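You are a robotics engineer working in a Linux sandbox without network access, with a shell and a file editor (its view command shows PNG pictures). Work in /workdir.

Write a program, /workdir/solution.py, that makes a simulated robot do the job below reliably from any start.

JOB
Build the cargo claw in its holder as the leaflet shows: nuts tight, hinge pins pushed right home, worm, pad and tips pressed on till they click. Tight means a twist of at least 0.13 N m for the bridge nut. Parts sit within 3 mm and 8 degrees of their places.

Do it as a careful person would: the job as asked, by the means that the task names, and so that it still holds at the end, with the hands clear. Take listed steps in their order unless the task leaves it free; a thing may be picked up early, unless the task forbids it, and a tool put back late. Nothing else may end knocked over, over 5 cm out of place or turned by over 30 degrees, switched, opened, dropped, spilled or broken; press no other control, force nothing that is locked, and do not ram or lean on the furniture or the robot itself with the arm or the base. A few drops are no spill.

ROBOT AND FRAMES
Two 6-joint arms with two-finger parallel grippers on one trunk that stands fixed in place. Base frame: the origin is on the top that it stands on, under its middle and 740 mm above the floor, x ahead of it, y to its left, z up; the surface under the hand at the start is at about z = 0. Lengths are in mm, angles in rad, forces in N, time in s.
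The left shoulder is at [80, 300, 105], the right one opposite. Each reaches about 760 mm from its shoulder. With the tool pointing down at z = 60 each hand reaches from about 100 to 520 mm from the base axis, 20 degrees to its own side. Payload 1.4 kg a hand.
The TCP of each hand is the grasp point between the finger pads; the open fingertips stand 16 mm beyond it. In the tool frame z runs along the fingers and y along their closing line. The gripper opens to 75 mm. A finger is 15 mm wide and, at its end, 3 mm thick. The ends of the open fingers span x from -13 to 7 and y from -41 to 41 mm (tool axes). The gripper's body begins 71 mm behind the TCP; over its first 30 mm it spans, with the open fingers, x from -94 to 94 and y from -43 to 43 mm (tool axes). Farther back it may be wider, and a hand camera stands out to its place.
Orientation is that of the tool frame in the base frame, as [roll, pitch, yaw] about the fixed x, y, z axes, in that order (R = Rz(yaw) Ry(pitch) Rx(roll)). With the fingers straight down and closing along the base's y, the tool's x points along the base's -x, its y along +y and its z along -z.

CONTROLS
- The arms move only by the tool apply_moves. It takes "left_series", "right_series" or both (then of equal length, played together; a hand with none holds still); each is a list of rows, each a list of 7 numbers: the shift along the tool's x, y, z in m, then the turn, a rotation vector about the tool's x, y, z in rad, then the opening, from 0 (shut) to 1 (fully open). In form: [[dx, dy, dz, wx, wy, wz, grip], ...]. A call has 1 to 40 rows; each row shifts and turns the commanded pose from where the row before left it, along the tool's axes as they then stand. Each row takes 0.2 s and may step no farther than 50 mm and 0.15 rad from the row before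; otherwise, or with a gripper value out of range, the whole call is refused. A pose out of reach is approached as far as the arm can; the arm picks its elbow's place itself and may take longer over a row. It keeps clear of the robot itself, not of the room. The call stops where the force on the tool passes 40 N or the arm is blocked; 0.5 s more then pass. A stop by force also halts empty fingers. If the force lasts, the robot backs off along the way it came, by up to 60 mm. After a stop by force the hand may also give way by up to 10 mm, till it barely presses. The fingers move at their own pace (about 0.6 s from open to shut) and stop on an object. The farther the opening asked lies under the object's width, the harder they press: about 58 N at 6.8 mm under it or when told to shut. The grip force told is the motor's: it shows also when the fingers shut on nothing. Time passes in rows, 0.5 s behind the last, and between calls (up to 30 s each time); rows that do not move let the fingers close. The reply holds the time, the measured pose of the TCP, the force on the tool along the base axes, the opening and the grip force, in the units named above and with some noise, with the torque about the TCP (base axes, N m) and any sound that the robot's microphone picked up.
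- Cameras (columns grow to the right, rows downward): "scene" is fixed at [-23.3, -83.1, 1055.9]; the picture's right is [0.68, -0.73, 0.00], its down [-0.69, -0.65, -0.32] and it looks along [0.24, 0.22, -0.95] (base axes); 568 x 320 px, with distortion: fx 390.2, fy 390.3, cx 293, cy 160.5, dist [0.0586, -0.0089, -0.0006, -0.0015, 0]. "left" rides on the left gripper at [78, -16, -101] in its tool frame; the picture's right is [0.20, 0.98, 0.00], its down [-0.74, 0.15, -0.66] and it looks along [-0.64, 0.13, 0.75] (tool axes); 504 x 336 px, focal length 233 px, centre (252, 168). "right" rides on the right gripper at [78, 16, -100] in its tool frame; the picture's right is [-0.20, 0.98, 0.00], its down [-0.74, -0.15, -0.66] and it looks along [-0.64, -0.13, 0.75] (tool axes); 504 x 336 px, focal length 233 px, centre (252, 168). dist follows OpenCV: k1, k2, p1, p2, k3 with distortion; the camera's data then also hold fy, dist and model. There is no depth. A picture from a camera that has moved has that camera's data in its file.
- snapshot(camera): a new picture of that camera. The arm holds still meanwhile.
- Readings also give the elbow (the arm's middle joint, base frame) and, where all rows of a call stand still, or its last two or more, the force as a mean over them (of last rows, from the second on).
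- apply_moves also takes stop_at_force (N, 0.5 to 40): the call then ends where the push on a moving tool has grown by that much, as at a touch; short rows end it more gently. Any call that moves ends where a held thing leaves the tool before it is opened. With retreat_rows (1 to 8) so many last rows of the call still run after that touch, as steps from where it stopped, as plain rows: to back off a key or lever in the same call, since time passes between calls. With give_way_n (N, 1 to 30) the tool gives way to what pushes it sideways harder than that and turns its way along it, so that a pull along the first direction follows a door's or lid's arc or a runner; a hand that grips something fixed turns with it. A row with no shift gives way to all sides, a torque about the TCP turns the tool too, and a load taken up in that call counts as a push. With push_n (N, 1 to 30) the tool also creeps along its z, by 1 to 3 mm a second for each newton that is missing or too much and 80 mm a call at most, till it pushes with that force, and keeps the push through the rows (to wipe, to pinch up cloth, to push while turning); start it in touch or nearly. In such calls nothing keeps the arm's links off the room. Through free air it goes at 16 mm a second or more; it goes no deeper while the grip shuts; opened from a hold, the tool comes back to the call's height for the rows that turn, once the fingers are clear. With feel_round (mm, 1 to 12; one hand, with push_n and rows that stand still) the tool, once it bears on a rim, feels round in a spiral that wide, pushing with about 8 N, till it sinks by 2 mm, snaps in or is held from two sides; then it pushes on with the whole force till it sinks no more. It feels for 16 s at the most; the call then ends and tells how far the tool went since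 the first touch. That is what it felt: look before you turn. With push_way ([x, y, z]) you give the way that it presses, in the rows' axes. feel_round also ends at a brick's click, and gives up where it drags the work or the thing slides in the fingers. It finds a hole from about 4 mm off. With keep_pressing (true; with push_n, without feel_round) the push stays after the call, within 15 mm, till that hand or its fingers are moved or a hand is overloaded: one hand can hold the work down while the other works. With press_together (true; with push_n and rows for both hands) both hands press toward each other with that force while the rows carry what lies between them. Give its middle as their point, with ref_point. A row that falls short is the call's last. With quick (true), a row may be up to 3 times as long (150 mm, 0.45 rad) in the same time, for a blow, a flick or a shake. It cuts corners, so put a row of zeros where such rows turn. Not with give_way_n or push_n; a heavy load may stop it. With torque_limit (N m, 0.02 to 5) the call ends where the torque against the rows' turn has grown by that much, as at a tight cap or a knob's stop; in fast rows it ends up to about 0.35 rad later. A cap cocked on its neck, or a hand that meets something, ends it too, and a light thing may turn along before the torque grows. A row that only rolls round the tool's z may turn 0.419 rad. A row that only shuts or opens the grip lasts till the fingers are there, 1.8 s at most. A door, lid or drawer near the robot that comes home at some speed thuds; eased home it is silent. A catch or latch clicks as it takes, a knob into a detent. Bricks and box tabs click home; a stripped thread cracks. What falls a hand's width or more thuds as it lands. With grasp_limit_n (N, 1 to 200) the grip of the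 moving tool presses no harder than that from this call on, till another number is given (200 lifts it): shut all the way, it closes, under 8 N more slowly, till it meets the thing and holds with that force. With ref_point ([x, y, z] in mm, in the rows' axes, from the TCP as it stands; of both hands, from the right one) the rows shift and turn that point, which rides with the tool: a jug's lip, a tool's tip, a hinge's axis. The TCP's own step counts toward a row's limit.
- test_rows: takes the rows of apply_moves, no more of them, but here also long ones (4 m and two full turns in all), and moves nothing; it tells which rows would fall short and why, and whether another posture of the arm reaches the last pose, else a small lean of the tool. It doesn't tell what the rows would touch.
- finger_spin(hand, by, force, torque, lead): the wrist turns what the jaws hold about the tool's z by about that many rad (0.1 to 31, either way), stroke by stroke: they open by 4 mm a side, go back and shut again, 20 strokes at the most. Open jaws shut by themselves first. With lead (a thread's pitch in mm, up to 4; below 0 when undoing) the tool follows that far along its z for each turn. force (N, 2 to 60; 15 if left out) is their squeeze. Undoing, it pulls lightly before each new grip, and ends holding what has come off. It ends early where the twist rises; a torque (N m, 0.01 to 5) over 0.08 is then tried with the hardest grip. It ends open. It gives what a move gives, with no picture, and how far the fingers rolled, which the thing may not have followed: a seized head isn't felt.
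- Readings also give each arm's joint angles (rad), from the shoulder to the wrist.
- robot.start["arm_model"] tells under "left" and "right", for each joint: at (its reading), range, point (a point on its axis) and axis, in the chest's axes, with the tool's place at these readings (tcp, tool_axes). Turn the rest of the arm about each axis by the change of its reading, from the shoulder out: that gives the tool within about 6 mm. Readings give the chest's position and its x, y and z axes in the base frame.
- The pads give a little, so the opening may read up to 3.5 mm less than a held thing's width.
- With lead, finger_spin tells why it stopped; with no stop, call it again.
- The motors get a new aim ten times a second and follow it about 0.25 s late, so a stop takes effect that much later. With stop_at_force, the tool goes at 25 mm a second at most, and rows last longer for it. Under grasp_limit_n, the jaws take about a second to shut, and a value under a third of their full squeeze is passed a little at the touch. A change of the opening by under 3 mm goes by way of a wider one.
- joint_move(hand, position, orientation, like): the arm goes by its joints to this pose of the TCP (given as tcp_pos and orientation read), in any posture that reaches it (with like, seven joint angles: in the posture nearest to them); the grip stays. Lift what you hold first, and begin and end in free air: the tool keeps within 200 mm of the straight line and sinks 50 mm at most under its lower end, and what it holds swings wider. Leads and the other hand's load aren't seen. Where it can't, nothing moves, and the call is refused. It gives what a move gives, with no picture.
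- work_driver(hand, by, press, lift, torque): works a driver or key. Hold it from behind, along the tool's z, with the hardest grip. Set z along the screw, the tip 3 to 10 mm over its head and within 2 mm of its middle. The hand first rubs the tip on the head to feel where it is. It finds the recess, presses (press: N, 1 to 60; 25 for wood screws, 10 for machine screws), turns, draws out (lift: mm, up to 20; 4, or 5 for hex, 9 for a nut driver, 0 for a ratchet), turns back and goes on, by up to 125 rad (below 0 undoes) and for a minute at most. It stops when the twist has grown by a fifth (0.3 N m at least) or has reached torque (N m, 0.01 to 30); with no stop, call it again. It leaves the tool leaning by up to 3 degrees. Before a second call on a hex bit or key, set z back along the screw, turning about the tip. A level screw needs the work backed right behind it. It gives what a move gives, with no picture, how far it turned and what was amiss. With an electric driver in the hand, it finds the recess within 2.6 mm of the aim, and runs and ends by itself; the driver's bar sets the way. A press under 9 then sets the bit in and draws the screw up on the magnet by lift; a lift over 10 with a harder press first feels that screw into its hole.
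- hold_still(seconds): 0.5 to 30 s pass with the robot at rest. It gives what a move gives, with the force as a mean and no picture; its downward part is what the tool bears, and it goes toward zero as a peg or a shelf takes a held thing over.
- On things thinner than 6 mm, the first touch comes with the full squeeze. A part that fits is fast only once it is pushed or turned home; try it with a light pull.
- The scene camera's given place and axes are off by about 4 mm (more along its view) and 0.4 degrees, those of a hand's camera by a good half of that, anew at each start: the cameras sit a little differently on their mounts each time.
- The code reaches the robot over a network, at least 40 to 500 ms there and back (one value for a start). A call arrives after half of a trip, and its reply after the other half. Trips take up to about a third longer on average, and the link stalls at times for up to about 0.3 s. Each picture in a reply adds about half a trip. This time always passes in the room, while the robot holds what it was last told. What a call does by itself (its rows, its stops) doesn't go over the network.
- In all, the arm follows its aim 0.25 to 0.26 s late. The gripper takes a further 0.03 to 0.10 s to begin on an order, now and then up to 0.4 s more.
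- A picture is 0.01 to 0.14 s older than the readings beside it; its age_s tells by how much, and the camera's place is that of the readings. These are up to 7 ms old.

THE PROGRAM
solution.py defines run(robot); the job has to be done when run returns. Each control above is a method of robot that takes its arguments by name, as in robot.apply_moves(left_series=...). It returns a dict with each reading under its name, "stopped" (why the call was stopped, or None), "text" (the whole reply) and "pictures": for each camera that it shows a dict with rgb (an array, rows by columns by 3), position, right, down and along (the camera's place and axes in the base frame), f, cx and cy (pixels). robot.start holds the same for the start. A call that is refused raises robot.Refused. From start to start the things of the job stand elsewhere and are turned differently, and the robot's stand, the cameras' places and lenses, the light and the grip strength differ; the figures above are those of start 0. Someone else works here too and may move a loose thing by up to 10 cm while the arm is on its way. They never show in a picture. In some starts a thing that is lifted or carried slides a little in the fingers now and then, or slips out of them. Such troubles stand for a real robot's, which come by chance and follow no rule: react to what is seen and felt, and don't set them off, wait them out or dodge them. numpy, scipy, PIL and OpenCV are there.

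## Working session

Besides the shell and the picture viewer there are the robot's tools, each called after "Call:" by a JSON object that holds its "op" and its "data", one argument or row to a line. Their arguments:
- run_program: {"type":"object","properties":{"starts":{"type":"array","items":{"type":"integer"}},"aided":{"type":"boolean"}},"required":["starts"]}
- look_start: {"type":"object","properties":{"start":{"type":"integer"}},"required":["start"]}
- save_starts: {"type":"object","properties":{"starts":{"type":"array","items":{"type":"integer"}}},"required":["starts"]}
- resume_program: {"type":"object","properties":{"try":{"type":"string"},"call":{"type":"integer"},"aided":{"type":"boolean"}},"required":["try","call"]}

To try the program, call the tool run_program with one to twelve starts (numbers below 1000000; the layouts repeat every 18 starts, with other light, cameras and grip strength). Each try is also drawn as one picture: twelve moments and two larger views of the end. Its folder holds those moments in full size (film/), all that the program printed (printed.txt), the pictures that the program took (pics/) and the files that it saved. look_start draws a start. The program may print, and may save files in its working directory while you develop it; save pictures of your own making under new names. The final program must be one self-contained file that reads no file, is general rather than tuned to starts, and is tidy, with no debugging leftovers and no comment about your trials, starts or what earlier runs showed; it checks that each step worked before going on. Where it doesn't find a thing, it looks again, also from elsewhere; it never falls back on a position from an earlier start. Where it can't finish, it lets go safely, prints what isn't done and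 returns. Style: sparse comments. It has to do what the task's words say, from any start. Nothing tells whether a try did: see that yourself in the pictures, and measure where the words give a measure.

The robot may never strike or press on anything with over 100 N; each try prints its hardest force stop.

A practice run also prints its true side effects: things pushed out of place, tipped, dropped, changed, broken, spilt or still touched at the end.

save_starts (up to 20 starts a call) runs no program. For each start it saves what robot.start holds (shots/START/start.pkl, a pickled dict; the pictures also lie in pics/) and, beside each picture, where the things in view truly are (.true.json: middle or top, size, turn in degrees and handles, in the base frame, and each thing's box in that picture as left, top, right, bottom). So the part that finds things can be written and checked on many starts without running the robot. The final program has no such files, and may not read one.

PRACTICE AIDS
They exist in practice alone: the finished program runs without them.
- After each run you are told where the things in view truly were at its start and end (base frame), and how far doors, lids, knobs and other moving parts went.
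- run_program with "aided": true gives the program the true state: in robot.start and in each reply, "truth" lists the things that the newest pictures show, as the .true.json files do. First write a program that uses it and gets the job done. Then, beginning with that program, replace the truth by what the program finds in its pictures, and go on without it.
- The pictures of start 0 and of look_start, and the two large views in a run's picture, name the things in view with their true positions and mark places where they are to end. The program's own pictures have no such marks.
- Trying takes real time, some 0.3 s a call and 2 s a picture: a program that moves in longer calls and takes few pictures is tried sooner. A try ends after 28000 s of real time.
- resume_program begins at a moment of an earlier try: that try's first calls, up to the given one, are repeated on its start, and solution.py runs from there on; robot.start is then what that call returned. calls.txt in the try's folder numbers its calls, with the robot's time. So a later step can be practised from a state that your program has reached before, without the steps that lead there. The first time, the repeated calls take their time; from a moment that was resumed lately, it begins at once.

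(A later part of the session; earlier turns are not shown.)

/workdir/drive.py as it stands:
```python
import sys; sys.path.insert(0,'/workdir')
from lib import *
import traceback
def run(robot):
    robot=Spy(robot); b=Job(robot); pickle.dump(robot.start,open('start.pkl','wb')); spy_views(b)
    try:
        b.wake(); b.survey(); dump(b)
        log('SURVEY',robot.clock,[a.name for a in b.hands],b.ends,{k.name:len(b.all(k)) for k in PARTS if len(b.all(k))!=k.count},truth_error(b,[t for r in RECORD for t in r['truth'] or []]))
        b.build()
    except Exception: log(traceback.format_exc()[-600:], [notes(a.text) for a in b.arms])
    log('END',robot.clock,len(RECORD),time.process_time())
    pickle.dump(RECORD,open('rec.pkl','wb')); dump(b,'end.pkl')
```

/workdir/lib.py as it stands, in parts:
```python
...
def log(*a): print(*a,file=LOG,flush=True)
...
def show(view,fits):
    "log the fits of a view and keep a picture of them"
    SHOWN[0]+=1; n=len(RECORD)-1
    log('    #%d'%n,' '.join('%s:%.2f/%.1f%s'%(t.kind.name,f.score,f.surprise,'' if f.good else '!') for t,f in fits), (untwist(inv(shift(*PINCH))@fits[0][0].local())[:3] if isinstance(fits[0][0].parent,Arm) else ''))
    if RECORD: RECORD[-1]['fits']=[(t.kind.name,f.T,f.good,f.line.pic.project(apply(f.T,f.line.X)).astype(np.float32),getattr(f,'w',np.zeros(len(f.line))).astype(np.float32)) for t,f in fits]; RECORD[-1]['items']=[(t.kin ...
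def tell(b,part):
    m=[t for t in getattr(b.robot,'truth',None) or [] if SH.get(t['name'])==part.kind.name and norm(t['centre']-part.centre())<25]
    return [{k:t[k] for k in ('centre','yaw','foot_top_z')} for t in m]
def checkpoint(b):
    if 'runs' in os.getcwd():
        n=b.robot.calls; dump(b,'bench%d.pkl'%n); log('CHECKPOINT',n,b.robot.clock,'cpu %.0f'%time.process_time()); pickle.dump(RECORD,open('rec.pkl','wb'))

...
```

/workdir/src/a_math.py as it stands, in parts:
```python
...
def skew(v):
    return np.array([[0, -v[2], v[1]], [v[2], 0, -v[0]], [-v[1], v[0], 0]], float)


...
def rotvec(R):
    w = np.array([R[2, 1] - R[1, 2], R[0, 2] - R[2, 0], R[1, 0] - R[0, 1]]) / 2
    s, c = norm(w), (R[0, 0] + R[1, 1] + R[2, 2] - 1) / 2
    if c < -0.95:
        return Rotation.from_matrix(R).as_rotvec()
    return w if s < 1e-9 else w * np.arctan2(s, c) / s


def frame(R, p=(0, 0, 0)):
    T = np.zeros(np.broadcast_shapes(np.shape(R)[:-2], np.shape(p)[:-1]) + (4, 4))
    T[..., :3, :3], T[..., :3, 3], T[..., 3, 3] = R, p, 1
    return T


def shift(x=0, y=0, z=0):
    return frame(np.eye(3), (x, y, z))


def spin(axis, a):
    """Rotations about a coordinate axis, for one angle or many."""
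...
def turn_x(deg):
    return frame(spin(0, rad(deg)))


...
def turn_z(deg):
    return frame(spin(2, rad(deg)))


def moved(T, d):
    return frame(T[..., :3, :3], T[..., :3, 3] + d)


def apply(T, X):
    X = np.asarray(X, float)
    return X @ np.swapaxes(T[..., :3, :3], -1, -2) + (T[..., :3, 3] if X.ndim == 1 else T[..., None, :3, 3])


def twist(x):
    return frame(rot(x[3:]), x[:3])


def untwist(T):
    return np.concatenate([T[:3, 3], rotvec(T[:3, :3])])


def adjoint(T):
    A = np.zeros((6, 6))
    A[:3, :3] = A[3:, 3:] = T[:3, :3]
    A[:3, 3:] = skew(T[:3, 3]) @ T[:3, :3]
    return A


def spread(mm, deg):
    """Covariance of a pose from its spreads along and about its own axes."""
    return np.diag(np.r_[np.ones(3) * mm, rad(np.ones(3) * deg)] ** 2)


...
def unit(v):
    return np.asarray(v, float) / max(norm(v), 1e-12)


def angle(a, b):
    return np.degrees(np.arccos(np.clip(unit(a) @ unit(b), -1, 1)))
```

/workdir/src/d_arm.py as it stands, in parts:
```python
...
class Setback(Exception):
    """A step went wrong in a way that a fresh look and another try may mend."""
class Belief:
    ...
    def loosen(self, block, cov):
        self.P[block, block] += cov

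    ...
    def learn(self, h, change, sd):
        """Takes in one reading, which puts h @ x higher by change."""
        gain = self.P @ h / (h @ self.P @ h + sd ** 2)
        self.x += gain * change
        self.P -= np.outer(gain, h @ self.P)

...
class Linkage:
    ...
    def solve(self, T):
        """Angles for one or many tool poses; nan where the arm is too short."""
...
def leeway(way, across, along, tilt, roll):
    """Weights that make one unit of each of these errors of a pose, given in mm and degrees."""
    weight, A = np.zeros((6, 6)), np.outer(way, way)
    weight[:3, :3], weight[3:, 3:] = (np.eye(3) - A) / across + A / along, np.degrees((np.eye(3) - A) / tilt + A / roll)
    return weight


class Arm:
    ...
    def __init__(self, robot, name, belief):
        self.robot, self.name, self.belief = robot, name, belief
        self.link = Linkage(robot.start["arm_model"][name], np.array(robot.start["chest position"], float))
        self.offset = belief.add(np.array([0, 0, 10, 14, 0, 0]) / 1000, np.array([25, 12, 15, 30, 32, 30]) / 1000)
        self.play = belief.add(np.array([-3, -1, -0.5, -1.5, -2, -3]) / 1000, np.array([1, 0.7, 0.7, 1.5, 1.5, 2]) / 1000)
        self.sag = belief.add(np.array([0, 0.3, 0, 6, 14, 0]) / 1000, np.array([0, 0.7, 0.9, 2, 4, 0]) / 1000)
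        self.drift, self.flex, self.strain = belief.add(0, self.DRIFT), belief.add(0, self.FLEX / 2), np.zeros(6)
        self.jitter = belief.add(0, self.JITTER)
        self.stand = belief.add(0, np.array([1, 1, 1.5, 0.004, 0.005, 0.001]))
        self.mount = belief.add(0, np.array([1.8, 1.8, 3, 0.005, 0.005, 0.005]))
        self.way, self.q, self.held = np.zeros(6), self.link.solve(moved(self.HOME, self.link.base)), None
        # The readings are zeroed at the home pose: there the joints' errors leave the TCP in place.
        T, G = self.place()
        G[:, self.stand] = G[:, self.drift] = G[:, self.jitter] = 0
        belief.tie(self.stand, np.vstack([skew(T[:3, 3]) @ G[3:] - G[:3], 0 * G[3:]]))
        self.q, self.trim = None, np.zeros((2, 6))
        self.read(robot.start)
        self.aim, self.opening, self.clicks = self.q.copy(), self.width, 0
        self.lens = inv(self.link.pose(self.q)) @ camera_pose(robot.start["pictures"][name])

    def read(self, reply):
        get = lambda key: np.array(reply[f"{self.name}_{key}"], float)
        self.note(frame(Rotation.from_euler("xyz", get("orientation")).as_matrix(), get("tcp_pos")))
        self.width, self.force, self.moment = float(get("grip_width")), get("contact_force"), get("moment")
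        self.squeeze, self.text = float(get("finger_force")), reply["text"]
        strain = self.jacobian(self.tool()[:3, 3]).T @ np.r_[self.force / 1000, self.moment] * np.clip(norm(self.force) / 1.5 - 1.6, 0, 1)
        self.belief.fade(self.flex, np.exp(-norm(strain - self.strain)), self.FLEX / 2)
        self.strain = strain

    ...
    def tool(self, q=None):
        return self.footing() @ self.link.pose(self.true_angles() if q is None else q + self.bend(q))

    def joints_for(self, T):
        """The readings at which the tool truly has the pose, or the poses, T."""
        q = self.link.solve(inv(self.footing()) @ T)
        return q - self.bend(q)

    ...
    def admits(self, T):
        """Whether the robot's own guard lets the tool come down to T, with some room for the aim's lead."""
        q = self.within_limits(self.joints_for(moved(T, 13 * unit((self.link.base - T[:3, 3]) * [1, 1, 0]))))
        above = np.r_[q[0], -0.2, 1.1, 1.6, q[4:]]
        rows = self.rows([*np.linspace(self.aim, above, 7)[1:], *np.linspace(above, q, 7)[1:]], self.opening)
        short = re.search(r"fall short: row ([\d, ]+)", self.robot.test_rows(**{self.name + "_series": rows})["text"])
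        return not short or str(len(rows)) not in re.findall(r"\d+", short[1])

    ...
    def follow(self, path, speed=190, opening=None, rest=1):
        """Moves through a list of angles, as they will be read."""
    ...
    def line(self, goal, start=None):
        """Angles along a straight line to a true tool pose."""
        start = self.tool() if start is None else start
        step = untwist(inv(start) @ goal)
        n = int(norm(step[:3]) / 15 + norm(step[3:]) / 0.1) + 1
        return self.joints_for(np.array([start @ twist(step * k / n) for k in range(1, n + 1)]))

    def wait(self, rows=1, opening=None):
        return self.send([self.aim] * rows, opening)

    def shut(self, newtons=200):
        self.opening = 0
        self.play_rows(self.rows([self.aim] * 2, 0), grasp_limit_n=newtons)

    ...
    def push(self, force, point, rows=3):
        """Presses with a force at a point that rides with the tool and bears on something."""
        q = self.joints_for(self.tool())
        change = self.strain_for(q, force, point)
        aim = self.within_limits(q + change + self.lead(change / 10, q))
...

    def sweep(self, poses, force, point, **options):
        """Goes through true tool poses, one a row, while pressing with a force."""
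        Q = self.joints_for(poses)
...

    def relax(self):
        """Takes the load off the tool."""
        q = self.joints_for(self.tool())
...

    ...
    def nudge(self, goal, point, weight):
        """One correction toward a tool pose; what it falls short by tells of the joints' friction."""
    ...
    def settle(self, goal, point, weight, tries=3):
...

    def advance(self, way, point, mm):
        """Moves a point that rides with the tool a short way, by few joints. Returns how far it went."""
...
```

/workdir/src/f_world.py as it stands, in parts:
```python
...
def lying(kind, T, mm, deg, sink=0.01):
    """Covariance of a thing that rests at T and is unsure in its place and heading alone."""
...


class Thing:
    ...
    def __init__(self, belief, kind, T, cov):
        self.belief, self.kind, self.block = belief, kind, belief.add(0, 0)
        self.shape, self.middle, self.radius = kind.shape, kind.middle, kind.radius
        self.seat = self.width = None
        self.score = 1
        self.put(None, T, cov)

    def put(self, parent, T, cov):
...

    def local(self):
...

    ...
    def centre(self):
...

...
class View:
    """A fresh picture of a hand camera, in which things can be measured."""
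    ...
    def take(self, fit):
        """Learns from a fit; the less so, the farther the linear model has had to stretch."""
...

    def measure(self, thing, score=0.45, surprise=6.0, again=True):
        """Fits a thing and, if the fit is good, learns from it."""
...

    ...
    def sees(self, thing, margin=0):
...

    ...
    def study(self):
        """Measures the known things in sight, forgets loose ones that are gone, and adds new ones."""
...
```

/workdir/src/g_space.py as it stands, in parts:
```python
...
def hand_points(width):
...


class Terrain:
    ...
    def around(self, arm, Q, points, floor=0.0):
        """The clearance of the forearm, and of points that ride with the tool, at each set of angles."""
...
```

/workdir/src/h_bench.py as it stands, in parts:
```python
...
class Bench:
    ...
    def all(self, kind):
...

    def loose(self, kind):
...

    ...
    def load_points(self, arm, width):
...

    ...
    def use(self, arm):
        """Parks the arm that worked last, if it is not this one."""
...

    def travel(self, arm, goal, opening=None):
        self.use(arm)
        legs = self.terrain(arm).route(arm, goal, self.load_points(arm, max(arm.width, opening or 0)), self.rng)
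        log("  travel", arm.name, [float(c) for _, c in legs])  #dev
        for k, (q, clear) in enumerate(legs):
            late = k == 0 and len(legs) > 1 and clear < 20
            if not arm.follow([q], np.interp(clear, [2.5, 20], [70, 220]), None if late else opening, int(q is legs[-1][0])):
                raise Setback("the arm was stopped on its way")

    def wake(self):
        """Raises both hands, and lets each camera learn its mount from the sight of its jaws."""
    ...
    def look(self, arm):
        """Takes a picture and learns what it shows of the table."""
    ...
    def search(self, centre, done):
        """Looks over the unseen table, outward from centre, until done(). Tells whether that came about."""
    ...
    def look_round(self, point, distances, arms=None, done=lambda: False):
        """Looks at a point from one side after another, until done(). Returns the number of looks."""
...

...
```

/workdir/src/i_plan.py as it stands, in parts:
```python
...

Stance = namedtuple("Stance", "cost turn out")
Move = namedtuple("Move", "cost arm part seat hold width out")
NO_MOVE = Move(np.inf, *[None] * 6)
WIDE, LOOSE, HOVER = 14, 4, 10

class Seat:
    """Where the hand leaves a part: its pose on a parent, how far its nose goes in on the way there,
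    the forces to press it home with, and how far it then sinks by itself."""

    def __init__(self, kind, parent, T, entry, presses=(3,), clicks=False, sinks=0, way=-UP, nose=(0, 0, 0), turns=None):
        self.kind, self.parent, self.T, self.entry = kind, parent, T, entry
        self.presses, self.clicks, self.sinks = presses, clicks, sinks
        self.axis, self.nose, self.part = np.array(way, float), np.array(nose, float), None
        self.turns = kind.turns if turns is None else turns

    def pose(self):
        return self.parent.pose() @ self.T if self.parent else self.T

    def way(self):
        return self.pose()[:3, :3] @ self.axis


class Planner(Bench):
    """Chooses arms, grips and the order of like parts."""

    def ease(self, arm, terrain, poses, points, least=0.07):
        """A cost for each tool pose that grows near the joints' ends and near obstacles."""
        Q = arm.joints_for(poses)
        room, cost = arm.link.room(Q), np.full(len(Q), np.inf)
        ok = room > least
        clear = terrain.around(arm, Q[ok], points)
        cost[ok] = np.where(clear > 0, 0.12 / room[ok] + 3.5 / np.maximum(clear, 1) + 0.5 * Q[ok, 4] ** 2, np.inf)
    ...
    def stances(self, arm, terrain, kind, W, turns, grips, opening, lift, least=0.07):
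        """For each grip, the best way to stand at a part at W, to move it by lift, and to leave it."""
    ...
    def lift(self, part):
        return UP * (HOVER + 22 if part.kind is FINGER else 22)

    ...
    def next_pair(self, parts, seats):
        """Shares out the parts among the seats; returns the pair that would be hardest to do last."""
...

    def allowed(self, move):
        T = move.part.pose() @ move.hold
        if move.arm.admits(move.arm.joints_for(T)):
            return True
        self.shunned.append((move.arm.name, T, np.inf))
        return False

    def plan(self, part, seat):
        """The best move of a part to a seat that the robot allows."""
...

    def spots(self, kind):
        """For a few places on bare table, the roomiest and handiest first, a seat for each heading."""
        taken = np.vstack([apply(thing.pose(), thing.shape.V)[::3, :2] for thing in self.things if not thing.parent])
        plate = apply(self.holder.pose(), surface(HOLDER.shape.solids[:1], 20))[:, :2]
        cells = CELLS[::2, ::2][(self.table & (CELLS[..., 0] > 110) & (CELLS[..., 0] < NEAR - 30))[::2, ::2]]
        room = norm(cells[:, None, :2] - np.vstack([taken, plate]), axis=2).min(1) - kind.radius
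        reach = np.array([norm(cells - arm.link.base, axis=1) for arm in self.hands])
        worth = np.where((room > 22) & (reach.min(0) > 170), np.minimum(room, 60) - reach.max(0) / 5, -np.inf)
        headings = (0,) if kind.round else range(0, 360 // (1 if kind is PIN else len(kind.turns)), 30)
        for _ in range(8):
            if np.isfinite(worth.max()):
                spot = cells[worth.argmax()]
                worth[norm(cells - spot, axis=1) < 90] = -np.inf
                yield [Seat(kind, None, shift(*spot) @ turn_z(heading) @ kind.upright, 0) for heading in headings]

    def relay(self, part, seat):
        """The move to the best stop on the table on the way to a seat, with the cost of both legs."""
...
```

```bash
cd /workdir && cat > src/j_hand.py <<'E'
# ---------------------------------------------------------------- picking and placing

GAP, OVER = 2.5, 5
AIMS = np.moveaxis(np.mgrid[-6:6.1:0.25, -6:6.1:0.25], 0, -1)


def passing(offsets, room):
    """The chance that a nose so far off its line gets past a ledge."""
    return 1 / (1 + norm(offsets / room, axis=-1) ** 6)


class Handler(Planner):
    """Takes parts up and brings them into their seats."""

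    def go(self, arm, speed, *goals, rest=1):
        """Moves along straight lines through true tool poses."""
        path = np.vstack([arm.line(b, a) for a, b in zip((arm.tool(), *goals), goals)])
        if arm.link.room(path).min() < -0.03 or not arm.follow(path, speed, None, rest):
            raise Setback("the hand did not get through")

    def leave(self, arm, speed=50):
        """Goes back out of a tight place, the way that the hand came."""
        refuge, arm.refuge = arm.refuge, None
        if refuge is not None:
            self.go(arm, speed, refuge, rest=2)

    def in_jaws(self, part, cov):
        """Turns a covariance about the pinch, in the tool's axes, into one of the held part."""
        A = adjoint(inv(part.local()) @ shift(*PINCH))
        cov = A @ cov @ A.T
        if part.kind.round:
            cov[5] = cov[:, 5] = 0
        return cov

    def slide(self, part, mm, deg):
        """Covariance of a slide between the jaws, which goes mostly downward."""
        down = np.r_[part.parent.tool()[2, :3] * [1, 0, 1], 0, 0, 0] * mm
        return self.in_jaws(part, spread([0.6 * mm, 0.1 * mm, 0.6 * mm], [0.2 * deg, deg, 0.2 * deg]) + np.outer(down, down))

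    def unsure_grip(self, part):
        """Covariance of a part just grasped; the camera tells least along its line of sight."""
        ray = np.r_[unit(PINCH - part.parent.lens[:3, 3]) * [1.2, 0, 1.2], 0, 0, 0]
        return self.in_jaws(part, spread([0.5, 0.22, 0.5], [0.6, 1, 0.6]) + np.outer(ray, ray))

    def forget(self, part):
        self.lost = part.centre()
        if part.seat:
            part.seat.part = None
        if part in self.things:
            self.things.remove(part)

    def check_grip(self, arm):
        if arm.held and arm.width < arm.held.width - 5.5:
            part, arm.held = arm.held, None
            self.forget(part)
            raise Setback(f"the {part.kind.name} slipped out")

    def gauge(self, view, parent=None):
        """Measures the holder, and a part in it that the next one goes onto."""
        fits = [(self.holder, view.measure(self.holder, surprise=4.5))] if view.sees(self.holder, 1) else []
        if parent not in (None, self.holder) and view.sees(parent, 1):
            self.belief.loosen(parent.block, parent.seat.play / 12)
            fits.append((parent, view.measure(parent, surprise=3.5)))
        return fits

    def sight(self, arm, seat=None, pressed=False):
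        """Measures the held part, which may have slid, and what its seat belongs to. Tells whether it saw the part."""
        self.check_grip(arm)
        view, part, tries = View(arm, self.things), arm.held, []
        fits = self.gauge(view, seat.parent) if seat else []
        for handicap, mm, deg in ((0, 0.05, 1.2 if pressed else 0.2), (0.1, 2, 5), (0.14, 5, 12)):
            cov = self.slide(part, mm, deg)
            fit = view.fit(part, cov)
            rise = part.pose()[2, :3] @ (apply(twist(fit.change), part.middle) - part.middle)
            handicap += 0.03 * max(fit.surprise - 2.5, 0) + 0.1 * (rise > 1.5 and not pressed)
            tries.append((fit.score * fit.alike - handicap, cov, fit))
            if tries[-1][0] > part.score - 0.08:
                break
        _, cov, fit = max(tries, key=lambda one: one[0])
        fit.good = fit.alike and fit.score > 0.4
        if fit.good:
            self.belief.loosen(part.block, cov)
            view.take(fit)
            part.score = fit.score
        show(view, [(part, fit)] + fits)  #dev
        if fit is not tries[0][2]: log("    slid", fit.good, fit.change * [1, 1, 1, 57, 57, 57], [round(t[2].score, 2) for t in tries])  #dev
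        return fit.good

    def approach(self, move, opening):
        """Brings the open jaws round a part."""
        arm, part = move.arm, move.part
        goal, planned = lambda: part.pose() @ move.hold, part.centre()
        self.travel(arm, arm.joints_for(moved(goal(), move.out)), opening)
        view = self.look(arm)
        fit = view.measure(part) if part in self.things else None
        if fit: show(view, [(part, fit)])  #dev
        if not part.seat and not (fit and fit.good):
            self.forget(part)
            view.study()
            raise Setback(f"the {part.kind.name} is not where it was")
        arm.refuge = moved(goal(), move.out)
        way = arm.line(goal(), arm.refuge)
        if norm(part.centre() - planned) > 8 or not self.terrain(arm, part).around(arm, way, hand_points(opening - 2)[::2]).all():
            arm.refuge = None
            raise Setback(f"the {part.kind.name} has to be reached another way")
        self.go(arm, 45, arm.refuge, moved(goal(), unit(move.out)), rest=2)
        view = View(arm, self.things)
        self.gauge(view)
        fit = view.measure(part)
        show(view, [(part, fit)])  #dev
        if not fit.good and not part.seat:
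            raise Setback(f"the {part.kind.name} was lost from sight")
        arm.settle(goal(), PINCH, leeway(UP, 1.7, 1.5, 2, 6 if part.kind.round else 2.5))

    def grasp(self, move):
        arm, part, opening = move.arm, move.part, move.width + WIDE
        self.approach(move, opening)
        error = untwist(inv(arm.tool() @ shift(*PINCH)) @ part.pose() @ move.hold @ shift(*PINCH))
        log("  closing", error * [1, 1, 1, 57, 57, 57], tell(self, part))  #dev
        arm.shut()
        log("  closed", arm.width, arm.squeeze, arm.force)  #dev
        if not -5 < arm.width - move.width < 2:
            arm.wait(3, max(opening, arm.width + WIDE))
            raise Setback(f"the jaws missed the {part.kind.name}")
        part.grip = shift(*PINCH) @ twist(error * [1, 0, 1, 0, 1, 0]) @ shift(*-PINCH) @ inv(move.hold)
        part.width, arm.held, arm.refuge = move.width, part, moved(arm.tool(), self.lift(part))
        self.regard(arm)

    def regard(self, arm):
        """Starts afresh from the pose in which the held part was grasped."""
        part = arm.held
        part.put(arm, part.grip, 1e-8 * np.eye(6))
        part.score, part.exit = 0.65, None
        self.belief.loosen(part.block, self.unsure_grip(part))

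    def pick(self, move):
        self.grasp(move)
        self.leave(move.arm, 45)
        self.sight(move.arm)

    def target(self, part, seat, turn, back, aside=(0, 0)):
        """The tool's pose that has the held part so far back from its seat, and so far off its line."""
        return moved(seat.pose() @ turn, np.r_[aside, -back] @ seat.axes()) @ inv(part.local())

    def offset(self, part, seat):
        """How far the part's nose is off its line, in two directions, and how far it has yet to go."""
        return seat.axes() @ (apply(part.pose(), seat.nose) - apply(seat.pose(), seat.nose)) * [1, 1, -1]

    def offset_change(self, part, seat):
        """The change of that offset per change of the belief."""
        W, G = part.place()
        return (seat.axes() * [[1], [1], [-1]]) @ np.c_[np.eye(3), -skew(apply(W, seat.nose))] @ (G - seat.parent.place()[1])

    def stance_for(self, arm, seat, terrain):
        part = arm.held
        return self.stances(arm, terrain, part.kind, seat.pose(), seat.turns, inv(part.local())[None], part.width + LOOSE - 2,
                            -seat.way() * (seat.entry + HOVER), 0.02)[0]

    def carry(self, arm, seat):
        """Brings the held part before its seat. Returns the stance for it."""
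        part, terrain = arm.held, self.terrain(arm)
        stance = self.stance_for(arm, seat, terrain)
        if np.isinf(stance.cost):
            raise Setback(f"the {part.kind.name} cannot be seated as it is held")
        backs = seat.entry + HOVER + np.arange(0, 50, 5)
        Q = arm.joints_for(np.array([self.target(part, seat, stance.turn, back) for back in backs]))
        Q = Q[np.cumprod(arm.link.room(Q) > 0.01) > 0]
        clear = terrain.around(arm, Q, self.load_points(arm, arm.width))
        k = np.argmax(np.minimum(clear, 10) * np.cumprod(terrain.around(arm, Q, hand_points(arm.width)) > 0))
        log("  carry", "%.1f" % stance.cost, Q[k], backs[k], clear[k], stance.out)  #dev
        self.travel(arm, Q[k])
        if not self.sight(arm, seat) and not self.sight(arm, seat) and seat.parent:
            raise Setback(f"the {part.kind.name} cannot be made out in the hand")
        arm.refuge = self.target(part, seat, stance.turn, backs[k])
        return stance

    def chances(self, part, seat, room, misses):
        """For each of the aims, how likely it is to get the nose past a ledge that it has missed at some offsets."""
        H = self.offset_change(part, seat)[:2]
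        doubt = H @ self.belief.P @ H.T + 0.4 ** 2 * np.eye(2)
        hole = (1 + ((AIMS @ inv(doubt)) * AIMS).sum(-1) / 4) ** -3
        for miss in misses:
            hole *= 1 - 0.85 * passing(AIMS - miss, room)
        chance = cv2.filter2D(hole, -1, passing(AIMS, room), borderType=cv2.BORDER_CONSTANT)
        return chance * np.exp(-(AIMS ** 2).sum(-1) / 24)

    def align(self, arm, seat, turn, ledge, misses):
        """Holds the nose just short of a ledge, where it has a good chance to pass."""
        part, nose = arm.held, apply(arm.held.local(), seat.nose)
        weight = leeway(seat.way(), 1, 1.2, 1.3, 6 if part.kind.round else 1)
        weight[:3, :3] = seat.axes() / np.r_[np.clip(ledge.room / 2.5, 0.35, 1), 1.2][:, None]
        for k in range(7):
            if norm(arm.force) < 3.5 and k in (0, 1, 4) and (k == 1) == bool(misses) or k == 4:
                self.sight(arm, seat)
            chance, offset = self.chances(part, seat, ledge.room, misses), self.offset(part, seat)
            aim, off = AIMS.reshape(-1, 2)[chance.argmax()], norm(AIMS - offset[:2], axis=2)
            goal = self.target(part, seat, turn, ledge.depth + GAP, aim)
            log("    align", offset, aim, "%.2f" % (chance.flat[off.argmin()] / chance.max()), np.degrees(arm.error(goal, nose)[3:]), arm.force)  #dev
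            ready = abs(offset[2] - ledge.depth - GAP) < 1.5 and norm((weight @ arm.error(goal, nose))[3:]) < 1
            if arm.clicks or ready and chance.flat[off.argmin()] > (0.88 - 0.04 * k) * chance.max():
                return
            arm.nudge(goal, nose, weight)

    def press(self, arm, seat, turn, ledge):
        """Moves the held part on until it clicks, bears on something or is deep enough to sink by itself."""
        part, forces = arm.held, list(seat.presses)
        nose, left = apply(part.local(), seat.nose), lambda: self.offset(part, seat)[2]
        step = max(left() - ledge.depth, 0) + OVER
        free = arm.advance(seat.way(), nose, step) > step - 2.5
        for _ in range(12):
            self.check_grip(arm)
            offset = self.offset(part, seat)
            log("  pressed", free, offset, arm.force, arm.clicks)  #dev
            if arm.clicks or seat.sinks and offset[2] < 1.5:
                return True
            if free and offset[2] > 1.5:
                step = min(offset[2] + (not seat.sinks), 9)
                self.go(arm, 25, self.target(part, seat, turn, offset[2] - step, offset[:2] * (ledge.room < 2)))
                free = offset[2] - left() > step - 2
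            elif forces and (forces[0] == seat.presses[0] or offset[2] < seat.entry - 1.5):
                arm.push(forces[0] * seat.way(), nose)
                free = offset[2] - left() > 1.5
                forces = forces[not free:]
            else:
                break
        return False

    def bearing(self, part, seat):
        """Works out which ledge has stopped the nose, and learns from that. Returns None if it passed them all."""
        H, accounts, room = self.offset_change(part, seat), [], np.array([5.0, 5.0])
        for ledge in [*seat.ledges, None]:
            mean, sd = np.array([0, 0, ledge.depth if ledge else -seat.sinks]), np.r_[np.hypot(room / 2, 0.35), 0.5]
            doubt, gap = H @ self.belief.P @ H.T + np.diag(sd ** 2), mean - self.offset(part, seat)
            accounts.append((gap @ np.linalg.solve(doubt, gap) + np.log(np.linalg.det(doubt)), ledge, mean, sd))
            room = np.minimum(room, ledge.room if ledge else 0)
        _, ledge, mean, sd = min(accounts, key=lambda account: account[0])
        log("  bearing", self.offset(part, seat), np.sqrt(np.diag(H @ self.belief.P @ H.T)), np.round([a[0] for a in accounts], 1), tell(self, part))  #dev
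        for k in range(3 if ledge else 2):
            self.belief.learn(H[k], mean[k] - self.offset(part, seat)[k], sd[k])
        log("  learnt", self.offset(part, seat))  #dev
        return ledge

    def insert(self, arm, seat, turn):
        """Gets the held part into its seat, by sight and by what each touch tells."""
        part, arm.clicks = arm.held, 0
        for _ in range(3):
            ledge, misses = seat.ledges[0], []
            self.go(arm, 35, arm.refuge, self.target(part, seat, turn, seat.entry + GAP + 0.5), rest=2)
            for _ in range(7):
                self.align(arm, seat, turn, ledge, misses)
                log("  aligned %.0f" % self.robot.clock, len(misses), self.offset(part, seat), tell(self, part))  #dev
                if arm.clicks or self.press(arm, seat, turn, ledge):
                    return
                self.sight(arm, seat, True)
                stop, offset = self.bearing(part, seat), self.offset(part, seat)
                if arm.clicks or not stop and not seat.clicks and offset[2] < 2.2 + 0.3 * len(misses):
                    return
                if stop and stop is not ledge:
                    misses = []
                ledge = stop or (ledge if seat.clicks else Ledge(offset[2], np.array([3.0, 3.0])))
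                misses.append(offset[:2])
            arm.relax()
            self.go(arm, 30, arm.refuge, rest=2)
            self.belief.loosen(part.block, self.unsure_grip(part))
            self.sight(arm, seat, True)
        raise Setback(f"the {part.kind.name} does not go in")

    def set_down(self, arm, seat, turn):
        part = arm.held
        goal, nose = self.target(part, seat, turn, 4), apply(part.local(), seat.nose)
        self.go(arm, 35, arm.refuge, goal)
        arm.settle(goal, nose, leeway(UP, 5, 2, 1.5, 8))
        for _ in range(3):
            step = max(self.offset(part, seat)[2], 0) + 4
            if arm.advance(-UP, nose, step) < step - 2:
                break
        log("  down", self.offset(part, seat), arm.force)  #dev

    def check_seated(self, view, part, seat):
        """A part that is seen to stand short of its seat counts as loose again."""
        way = np.r_[part.pose()[:3, :3].T @ seat.way(), 0, 0, 0]
        home, short = view.fit(part), view.fit(part, np.outer(way, way) * 6 ** 2)
        log("  check", "%.2f %.2f %.1f" % (home.score, short.score, -short.change @ way))  #dev
        if not seat.clicks and short.alike and -short.change @ way > 2.2 and short.score > max(home.score + 0.12, 0.5):
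            part.put(None, part.pose() @ twist(short.change), spread(1, 1))
            seat.part, part.seat, part.exit = None, None, -seat.way() * (seat.entry + seat.sinks + short.change @ way + HOVER)
            raise Setback(f"the {part.kind.name} is not home")

    def release(self, arm, seat, stance):
        """Lets go of a seated part, and looks whether it stays."""
        part = arm.held
        arm.relax()
        W = part.pose()
        arm.wait(2, part.width + LOOSE)
        arm.held, arm.refuge = None, moved(arm.tool(), stance.out)
        if seat.parent:
            part.put(seat.parent, moved(seat.T, -seat.sinks * UP), seat.play)
            seat.part, part.seat = part, seat
        else:
            T = moved(seat.T @ stance.turn, (W - seat.T)[:3, 3] * [1, 1, 0])
            part.put(None, T, lying(part.kind, T, 3, 4))
        self.leave(arm)
        view = View(arm, self.things)
        fits = self.gauge(view)
        if seat.parent:
            self.check_seated(view, part, seat)
        fits.append((part, view.measure(part, surprise=3.5 if seat.parent else 6)))
        show(view, fits[::-1])  #dev
        log("  released %.0f" % self.robot.clock, part.kind.name, fits[-1][1].good, self.belief.x[part.block] * [1, 1, 1, 57, 57, 57], tell(self, part))  #dev

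    def place(self, arm, seat):
        stance = self.carry(arm, seat)
        if seat.parent:
            self.insert(arm, seat, stance.turn)
        else:
            self.set_down(arm, seat, stance.turn)
        self.release(arm, seat, stance)
E
cat > src/k_job.py <<'E'
# ---------------------------------------------------------------- the job

NUT_HOME, PITCH, TIGHT, STROKE = 88.3, 0.8, 0.22, 8
SNAP = (6.5, 10, 15, 22)
TIME_ALLOWED = 6000


class Job(Handler):
    def __init__(self, robot):
        super().__init__(robot)
        self.shunned, self.lost, self.done = [], None, []

    def find(self, kind):
        enough = lambda: len(self.all(kind)) >= kind.count
        if self.lost is not None:
            self.look_round(self.lost * [1, 1, 0], (280, 330), done=enough)
        for _ in range(2):
            if not self.search(self.holder.centre() if self.lost is None else self.lost, enough):
                self.seen[:] = False
        self.lost = None
        if not self.loose(kind):
            raise Setback(f"no {kind.name} was found")

    def transfer(self, move):
        log("MOVE %.0f" % self.robot.clock, move.seat.kind.name, move.arm.name, "%.1f" % move.cost, move.part.centre().round(), "->", move.seat.pose()[:3, 3].round(), "lean %.0f" % angle(move.hold[:3, 2], -UP), apply(move.hold, PINCH), move.out)  #dev
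        # A grip that fails stays on this list.
        self.shunned.append((move.arm.name, move.part.pose() @ move.hold, 6))
        self.pick(move)
        self.shunned.pop()
        self.place(move.arm, move.seat)

    def put_down(self, arm):
        """Stands the held part on bare table."""
        self.check_grip(arm)
        terrain, spots = self.terrain(arm), sum(self.spots(arm.held.kind), [])
        cost = lambda spot: self.stance_for(arm, spot, terrain).cost + norm(spot.T[:3, 3] - arm.tool()[:3, 3]) / 100
        if np.isinf(cost(spot := min(spots, key=cost))):
            self.regard(arm)
            spot = min(spots, key=cost)
        self.place(arm, spot)

    def free_hands(self):
        for arm in self.arms:
            if arm.refuge is not None:
                arm.relax()
                if not arm.held and arm.squeeze > 5:
                    arm.wait(3, max(arm.width, NUT.widths[0]) + 8)
                self.leave(arm, 35)
            if arm.held:
                self.put_down(arm)

    def attempt(self, step, tries):
        """Repeats a step until it succeeds, with free hands for each new try."""
        for _ in range(tries):
            try:
                self.free_hands()
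                return step()
            except (Setback, self.robot.Refused) as setback:
                log("SETBACK %.0f" % self.robot.clock, setback)  #dev
                trouble = str(setback)
            if max(arm.clock for arm in self.arms) > TIME_ALLOWED:
                break
        raise Setback(trouble)

    def fill_one(self, seats):
        empty, kind = [seat for seat in seats if not seat.part], seats[0].kind
        if not empty:
            return
        self.find(kind)
        parts = self.loose(kind)
        part, seat = self.next_pair(parts, empty) if len(empty) > 1 else (parts[0], empty[0])
        move = self.plan(part, seat)
        if move.cost > 12 and (detour := self.relay(part, seat)).cost < move.cost:
            self.transfer(detour)
            move = self.plan(part, seat)
        if move is NO_MOVE:
            raise Setback(f"the {kind.name} cannot be reached")
        self.transfer(move)

    def fill(self, seats):
        while not all(seat.part for seat in seats):
            self.attempt(lambda: self.fill_one(seats), 6)
            checkpoint(self)  #dev
        self.done.append(seats[0].kind.name)
        return [seat.part for seat in seats]

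    def widest_sweep(self, nut):
        """The move that takes hold of a nut on its stud, and the turns that the hand can make from there."""
        turns, choices = frame(spin(2, rad(np.arange(0, -720, -STROKE)))), []
        points, home = hand_points(NUT.widths[0] + 10)[::2], moved(nut.pose(), UP * (NUT_HOME - nut.local()[2, 3]))
        for arm in self.hands:
            terrain = self.terrain(arm, nut)
            for grip, cost in zip(NUT.grips, NUT.costs):
                ease = np.max([self.ease(arm, terrain, moved(home @ turns @ grip, UP * rise), points) for rise in (0, 25)], 0)
                for _, run in itertools.groupby(range(len(turns)), lambda k: ease[k] < 3):
                    run = list(run)[1:-1]
                    if len(run) > 4 and ease[run[0]] < 3:
                        move = Move(30 / len(run) + cost + ease[run].mean() / 2, arm, nut, None, turns[run[0]] @ grip, NUT.widths[0], 20 * UP)
                        choices.append((move, turns[:len(run)]))
        if not choices:
            raise Setback("the nut cannot be reached")
        return min(choices, key=lambda choice: choice[0].cost)

    def stroke(self, arm, poses):
        """Turns a gripped nut through tool poses; once it bears, step by step until it is tight. Returns the steps made."""
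        arm.sweep(poses, -2.5 * UP, PINCH, torque_limit=0.15)
        reached = int(np.argmin([norm(rotvec(arm.tool()[:3, :3].T @ T[:3, :3])) for T in poses]))
        log("  swept", reached, len(poses), arm.moment)  #dev
        for reached in range(reached + 1, min(reached + 6, len(poses))):
            arm.sweep(poses[reached:reached + 1], -2.5 * UP, PINCH)
            log("  twisted", reached, arm.moment)  #dev
            if arm.moment[2] > TIGHT or arm.width < NUT.widths[0] - 4:
                break
        return reached

    def tighten(self, nut):
        move, turns = self.widest_sweep(nut)
        arm, opening = move.arm, move.width + 10
        log("TIGHTEN %.0f" % self.robot.clock, arm.name, "lean %.0f" % angle(move.hold[:3, 2], -UP), STROKE * len(turns))  #dev
        self.approach(move, opening)
        for _ in range(3600 // (STROKE * len(turns))):
            arm.shut(40)
            if abs(arm.width - move.width + 1) > 3:
                raise Setback("the jaws missed the nut")
            reached = self.stroke(arm, nut.pose() @ turns @ move.hold)
            tight = arm.moment[2] > TIGHT
            log("  stroke %.0f" % self.robot.clock, "%.2f" % nut.local()[2, 3], arm.moment, arm.force, arm.width, arm.squeeze, tell(self, nut))  #dev
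            nut.origin = moved(nut.origin, UP * max(-PITCH * STROKE * reached / 360, NUT_HOME - nut.local()[2, 3]))
            if tight:
                arm.relax()
            arm.wait(2, opening)
            if tight:
                arm.refuge = moved(arm.tool(), move.out)
                return self.leave(arm)
            arm.sweep(nut.pose() @ turns[reached::-1] @ move.hold, 0 * UP, PINCH)
            view = View(arm, self.things)
            show(view, self.gauge(view) + [(nut, view.measure(nut, 2))])  #dev
            arm.settle(nut.pose() @ move.hold, PINCH, leeway(UP, 1.6, 1.6, 2.5, 6), 2)
        raise Setback("the nut does not get tight")

    def build_drive(self):
        holder, snug = self.holder, spread(0.15, [0.2, 0.2, 0.01])
        servo, = self.fill([Seat(SERVO, holder, shift(z=26.65), [(8, 0.75, 0.9)], (3,), sinks=12,
                                 play=spread([0.4, 0.45, 0.1], [0.15, 0.15, 0.7]))])
        worm, = self.fill([Seat(WORM, servo, shift(z=37.5), [(6.5, 1.3, 1.3)], SNAP, True, play=snug)])
        self.fill([Seat(BUSH, worm, shift(z=21.1), [(10.9, 1.3, 1.3)], play=snug)])
        bridge, = self.fill([Seat(BRIDGE, holder, shift(z=77), [(21.65, 1.3, 1.3), (7.1, 3, 3)])])
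        for nut in self.fill([Seat(NUT, holder, shift(x, 0, 93), [(5.65, 1.3, 1.3)], play=snug) for x in (-STUD, STUD)]):
            self.attempt(lambda: self.tighten(nut), 4)
        self.done.append("tightening")
        self.fill([Seat(PAD, bridge, shift(z=11.5), [(6.5, 1.3, 1.3)], SNAP, True, play=snug)])

    def build_fingers(self):
        holder, hinge = self.holder, adjoint(shift(z=HINGE[2] - 51.6))
        play = hinge @ spread([0.5, 0.25, 0.15], [0.4, 1.3, 0.6]) @ hinge.T
        fingers = self.fill([Seat(FINGER, holder, clevis @ shift(HINGE[0], 0, 51.6), [(22, 4, 0.7), (5.9, 1, 3)], (3,), play=play)
                             for clevis in CLEVISES])
        rolls = np.array([turn @ turn_x(deg) for turn in PIN.turns for deg in (0, -4, 4, -6.5, 6.5)])
        self.fill([Seat(PIN, holder, clevis @ shift(HINGE[0], -12.9, HINGE[2]) @ turn_z(90), [(22.5, 1.4, 1.2), (15.6, 3, 3)],
                        (5, 10, 15), way=(1, 0, 0), nose=(22.5, 0, 0), turns=rolls, play=spread(0.4, [3, 2, 2])) for clevis in CLEVISES])
        self.fill([Seat(TIP, finger, shift(5, 0, 91), [(10, 1, 1)], SNAP, True) for finger in fingers])

    def finish(self):
        """Lets go of whatever is held, and takes the hands away."""
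        try:
            self.attempt(lambda: self.use(None), 4)
        except Setback as trouble:
            print("The hands could not be cleared:", trouble)


def run(robot):
    job = Job(robot)
    try:
        job.wake()
        job.attempt(job.survey, 2)
        job.build_drive()
        job.build_fingers()
        print("The claw is built.")
    except Setback as trouble:
        steps = ["servo", "worm", "bush", "bridge", "nut", "tightening", "pad", "finger", "pin", "tip"]
        print(f"Stopped: {trouble}. Not done: {', '.join(step for step in steps if step not in job.done)}.")
    job.finish()
E
python - <<'E'
import re
def rep(a,b):
    global s
    assert s.count(a)==1,(s.count(a),a)
    s=s.replace(a,b)
p='src/i_plan.py'; s=open(p).read()
a=s.index("class Seat:"); b=s.index("class Planner")
s=s[:a]+'''class Seat:
    """Where the hand leaves a part: its pose on a parent, the ledges that its nose may catch on (how far short
    of home, and the room to either side), the forces to press it home with, how far it then sinks by itself,
    and the play that it has there."""

    def __init__(self, kind, parent, T, ledges=(), presses=(5,), clicks=False, sinks=0, way=-UP, nose=(0, 0, 0),
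                 turns=None, play=spread([0.3, 0.3, 0.15], 0.4)):
        self.kind, self.parent, self.T, self.part = kind, parent, T, None
        self.ledges = [Ledge(depth, np.array(room, float)) for depth, *room in ledges]
        self.entry = ledges[0][0] if ledges else 0
        self.presses, self.clicks, self.sinks, self.play = presses, clicks, sinks, play
        self.own_axes, self.nose = np.vstack([np.eye(3)[np.equal(way, 0)], way]), np.array(nose, float)
        self.turns = kind.turns if turns is None else turns

    def pose(self):
        return self.parent.pose() @ self.T if self.parent else self.T

    def axes(self):
        """Two directions across the part's way, and that way."""
        return self.own_axes @ self.pose()[:3, :3].T

    def way(self):
        return self.axes()[2]


'''+s[b:]
rep('''Stance = namedtuple("Stance", "cost turn out")
''','''Ledge = namedtuple("Ledge", "depth room")
Stance = namedtuple("Stance", "cost turn out")
''')
rep('''        return UP * (HOVER + 22 if part.kind is FINGER else 22)''','''        return UP * (HOVER + 22 if part.kind is FINGER else 22) if part.exit is None else part.exit''')
rep('''        if move.arm.admits(move.arm.joints_for(T)):''','''        self.use(move.arm)
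        if move.arm.admits(T):''')
rep("turn_z(heading) @ kind.upright, 0) for","turn_z(heading) @ kind.upright) for")
open(p,'w').write(s)
p='src/f_world.py'; s=open(p).read()
rep("self.seat = self.width = None","self.seat = self.width = self.grip = self.exit = None")
open(p,'w').write(s)
p='src/d_arm.py'; s=open(p).read()
rep("self.aim, self.opening, self.clicks = self.q.copy(), self.width, 0","self.aim, self.opening, self.clicks, self.refuge = self.q.copy(), self.width, 0, None")
rep('''self.squeeze, self.text = float(get("finger_force")), reply["text"]''','''self.squeeze, self.clock = float(get("finger_force")), reply["clock"]''')
open(p,'w').write(s)
p='src/h_bench.py'; s=open(p).read()
rep("None if late else opening, int(q is legs[-1][0]))","None if late else opening, 2 * (q is legs[-1][0]))")
open(p,'w').write(s)
E
grep -n "\.text" src/*.py lib.py drive.py
```

```text
drive.py:10:    except Exception: log(traceback.format_exc()[-600:], [notes(a.text) for a in b.arms])
```

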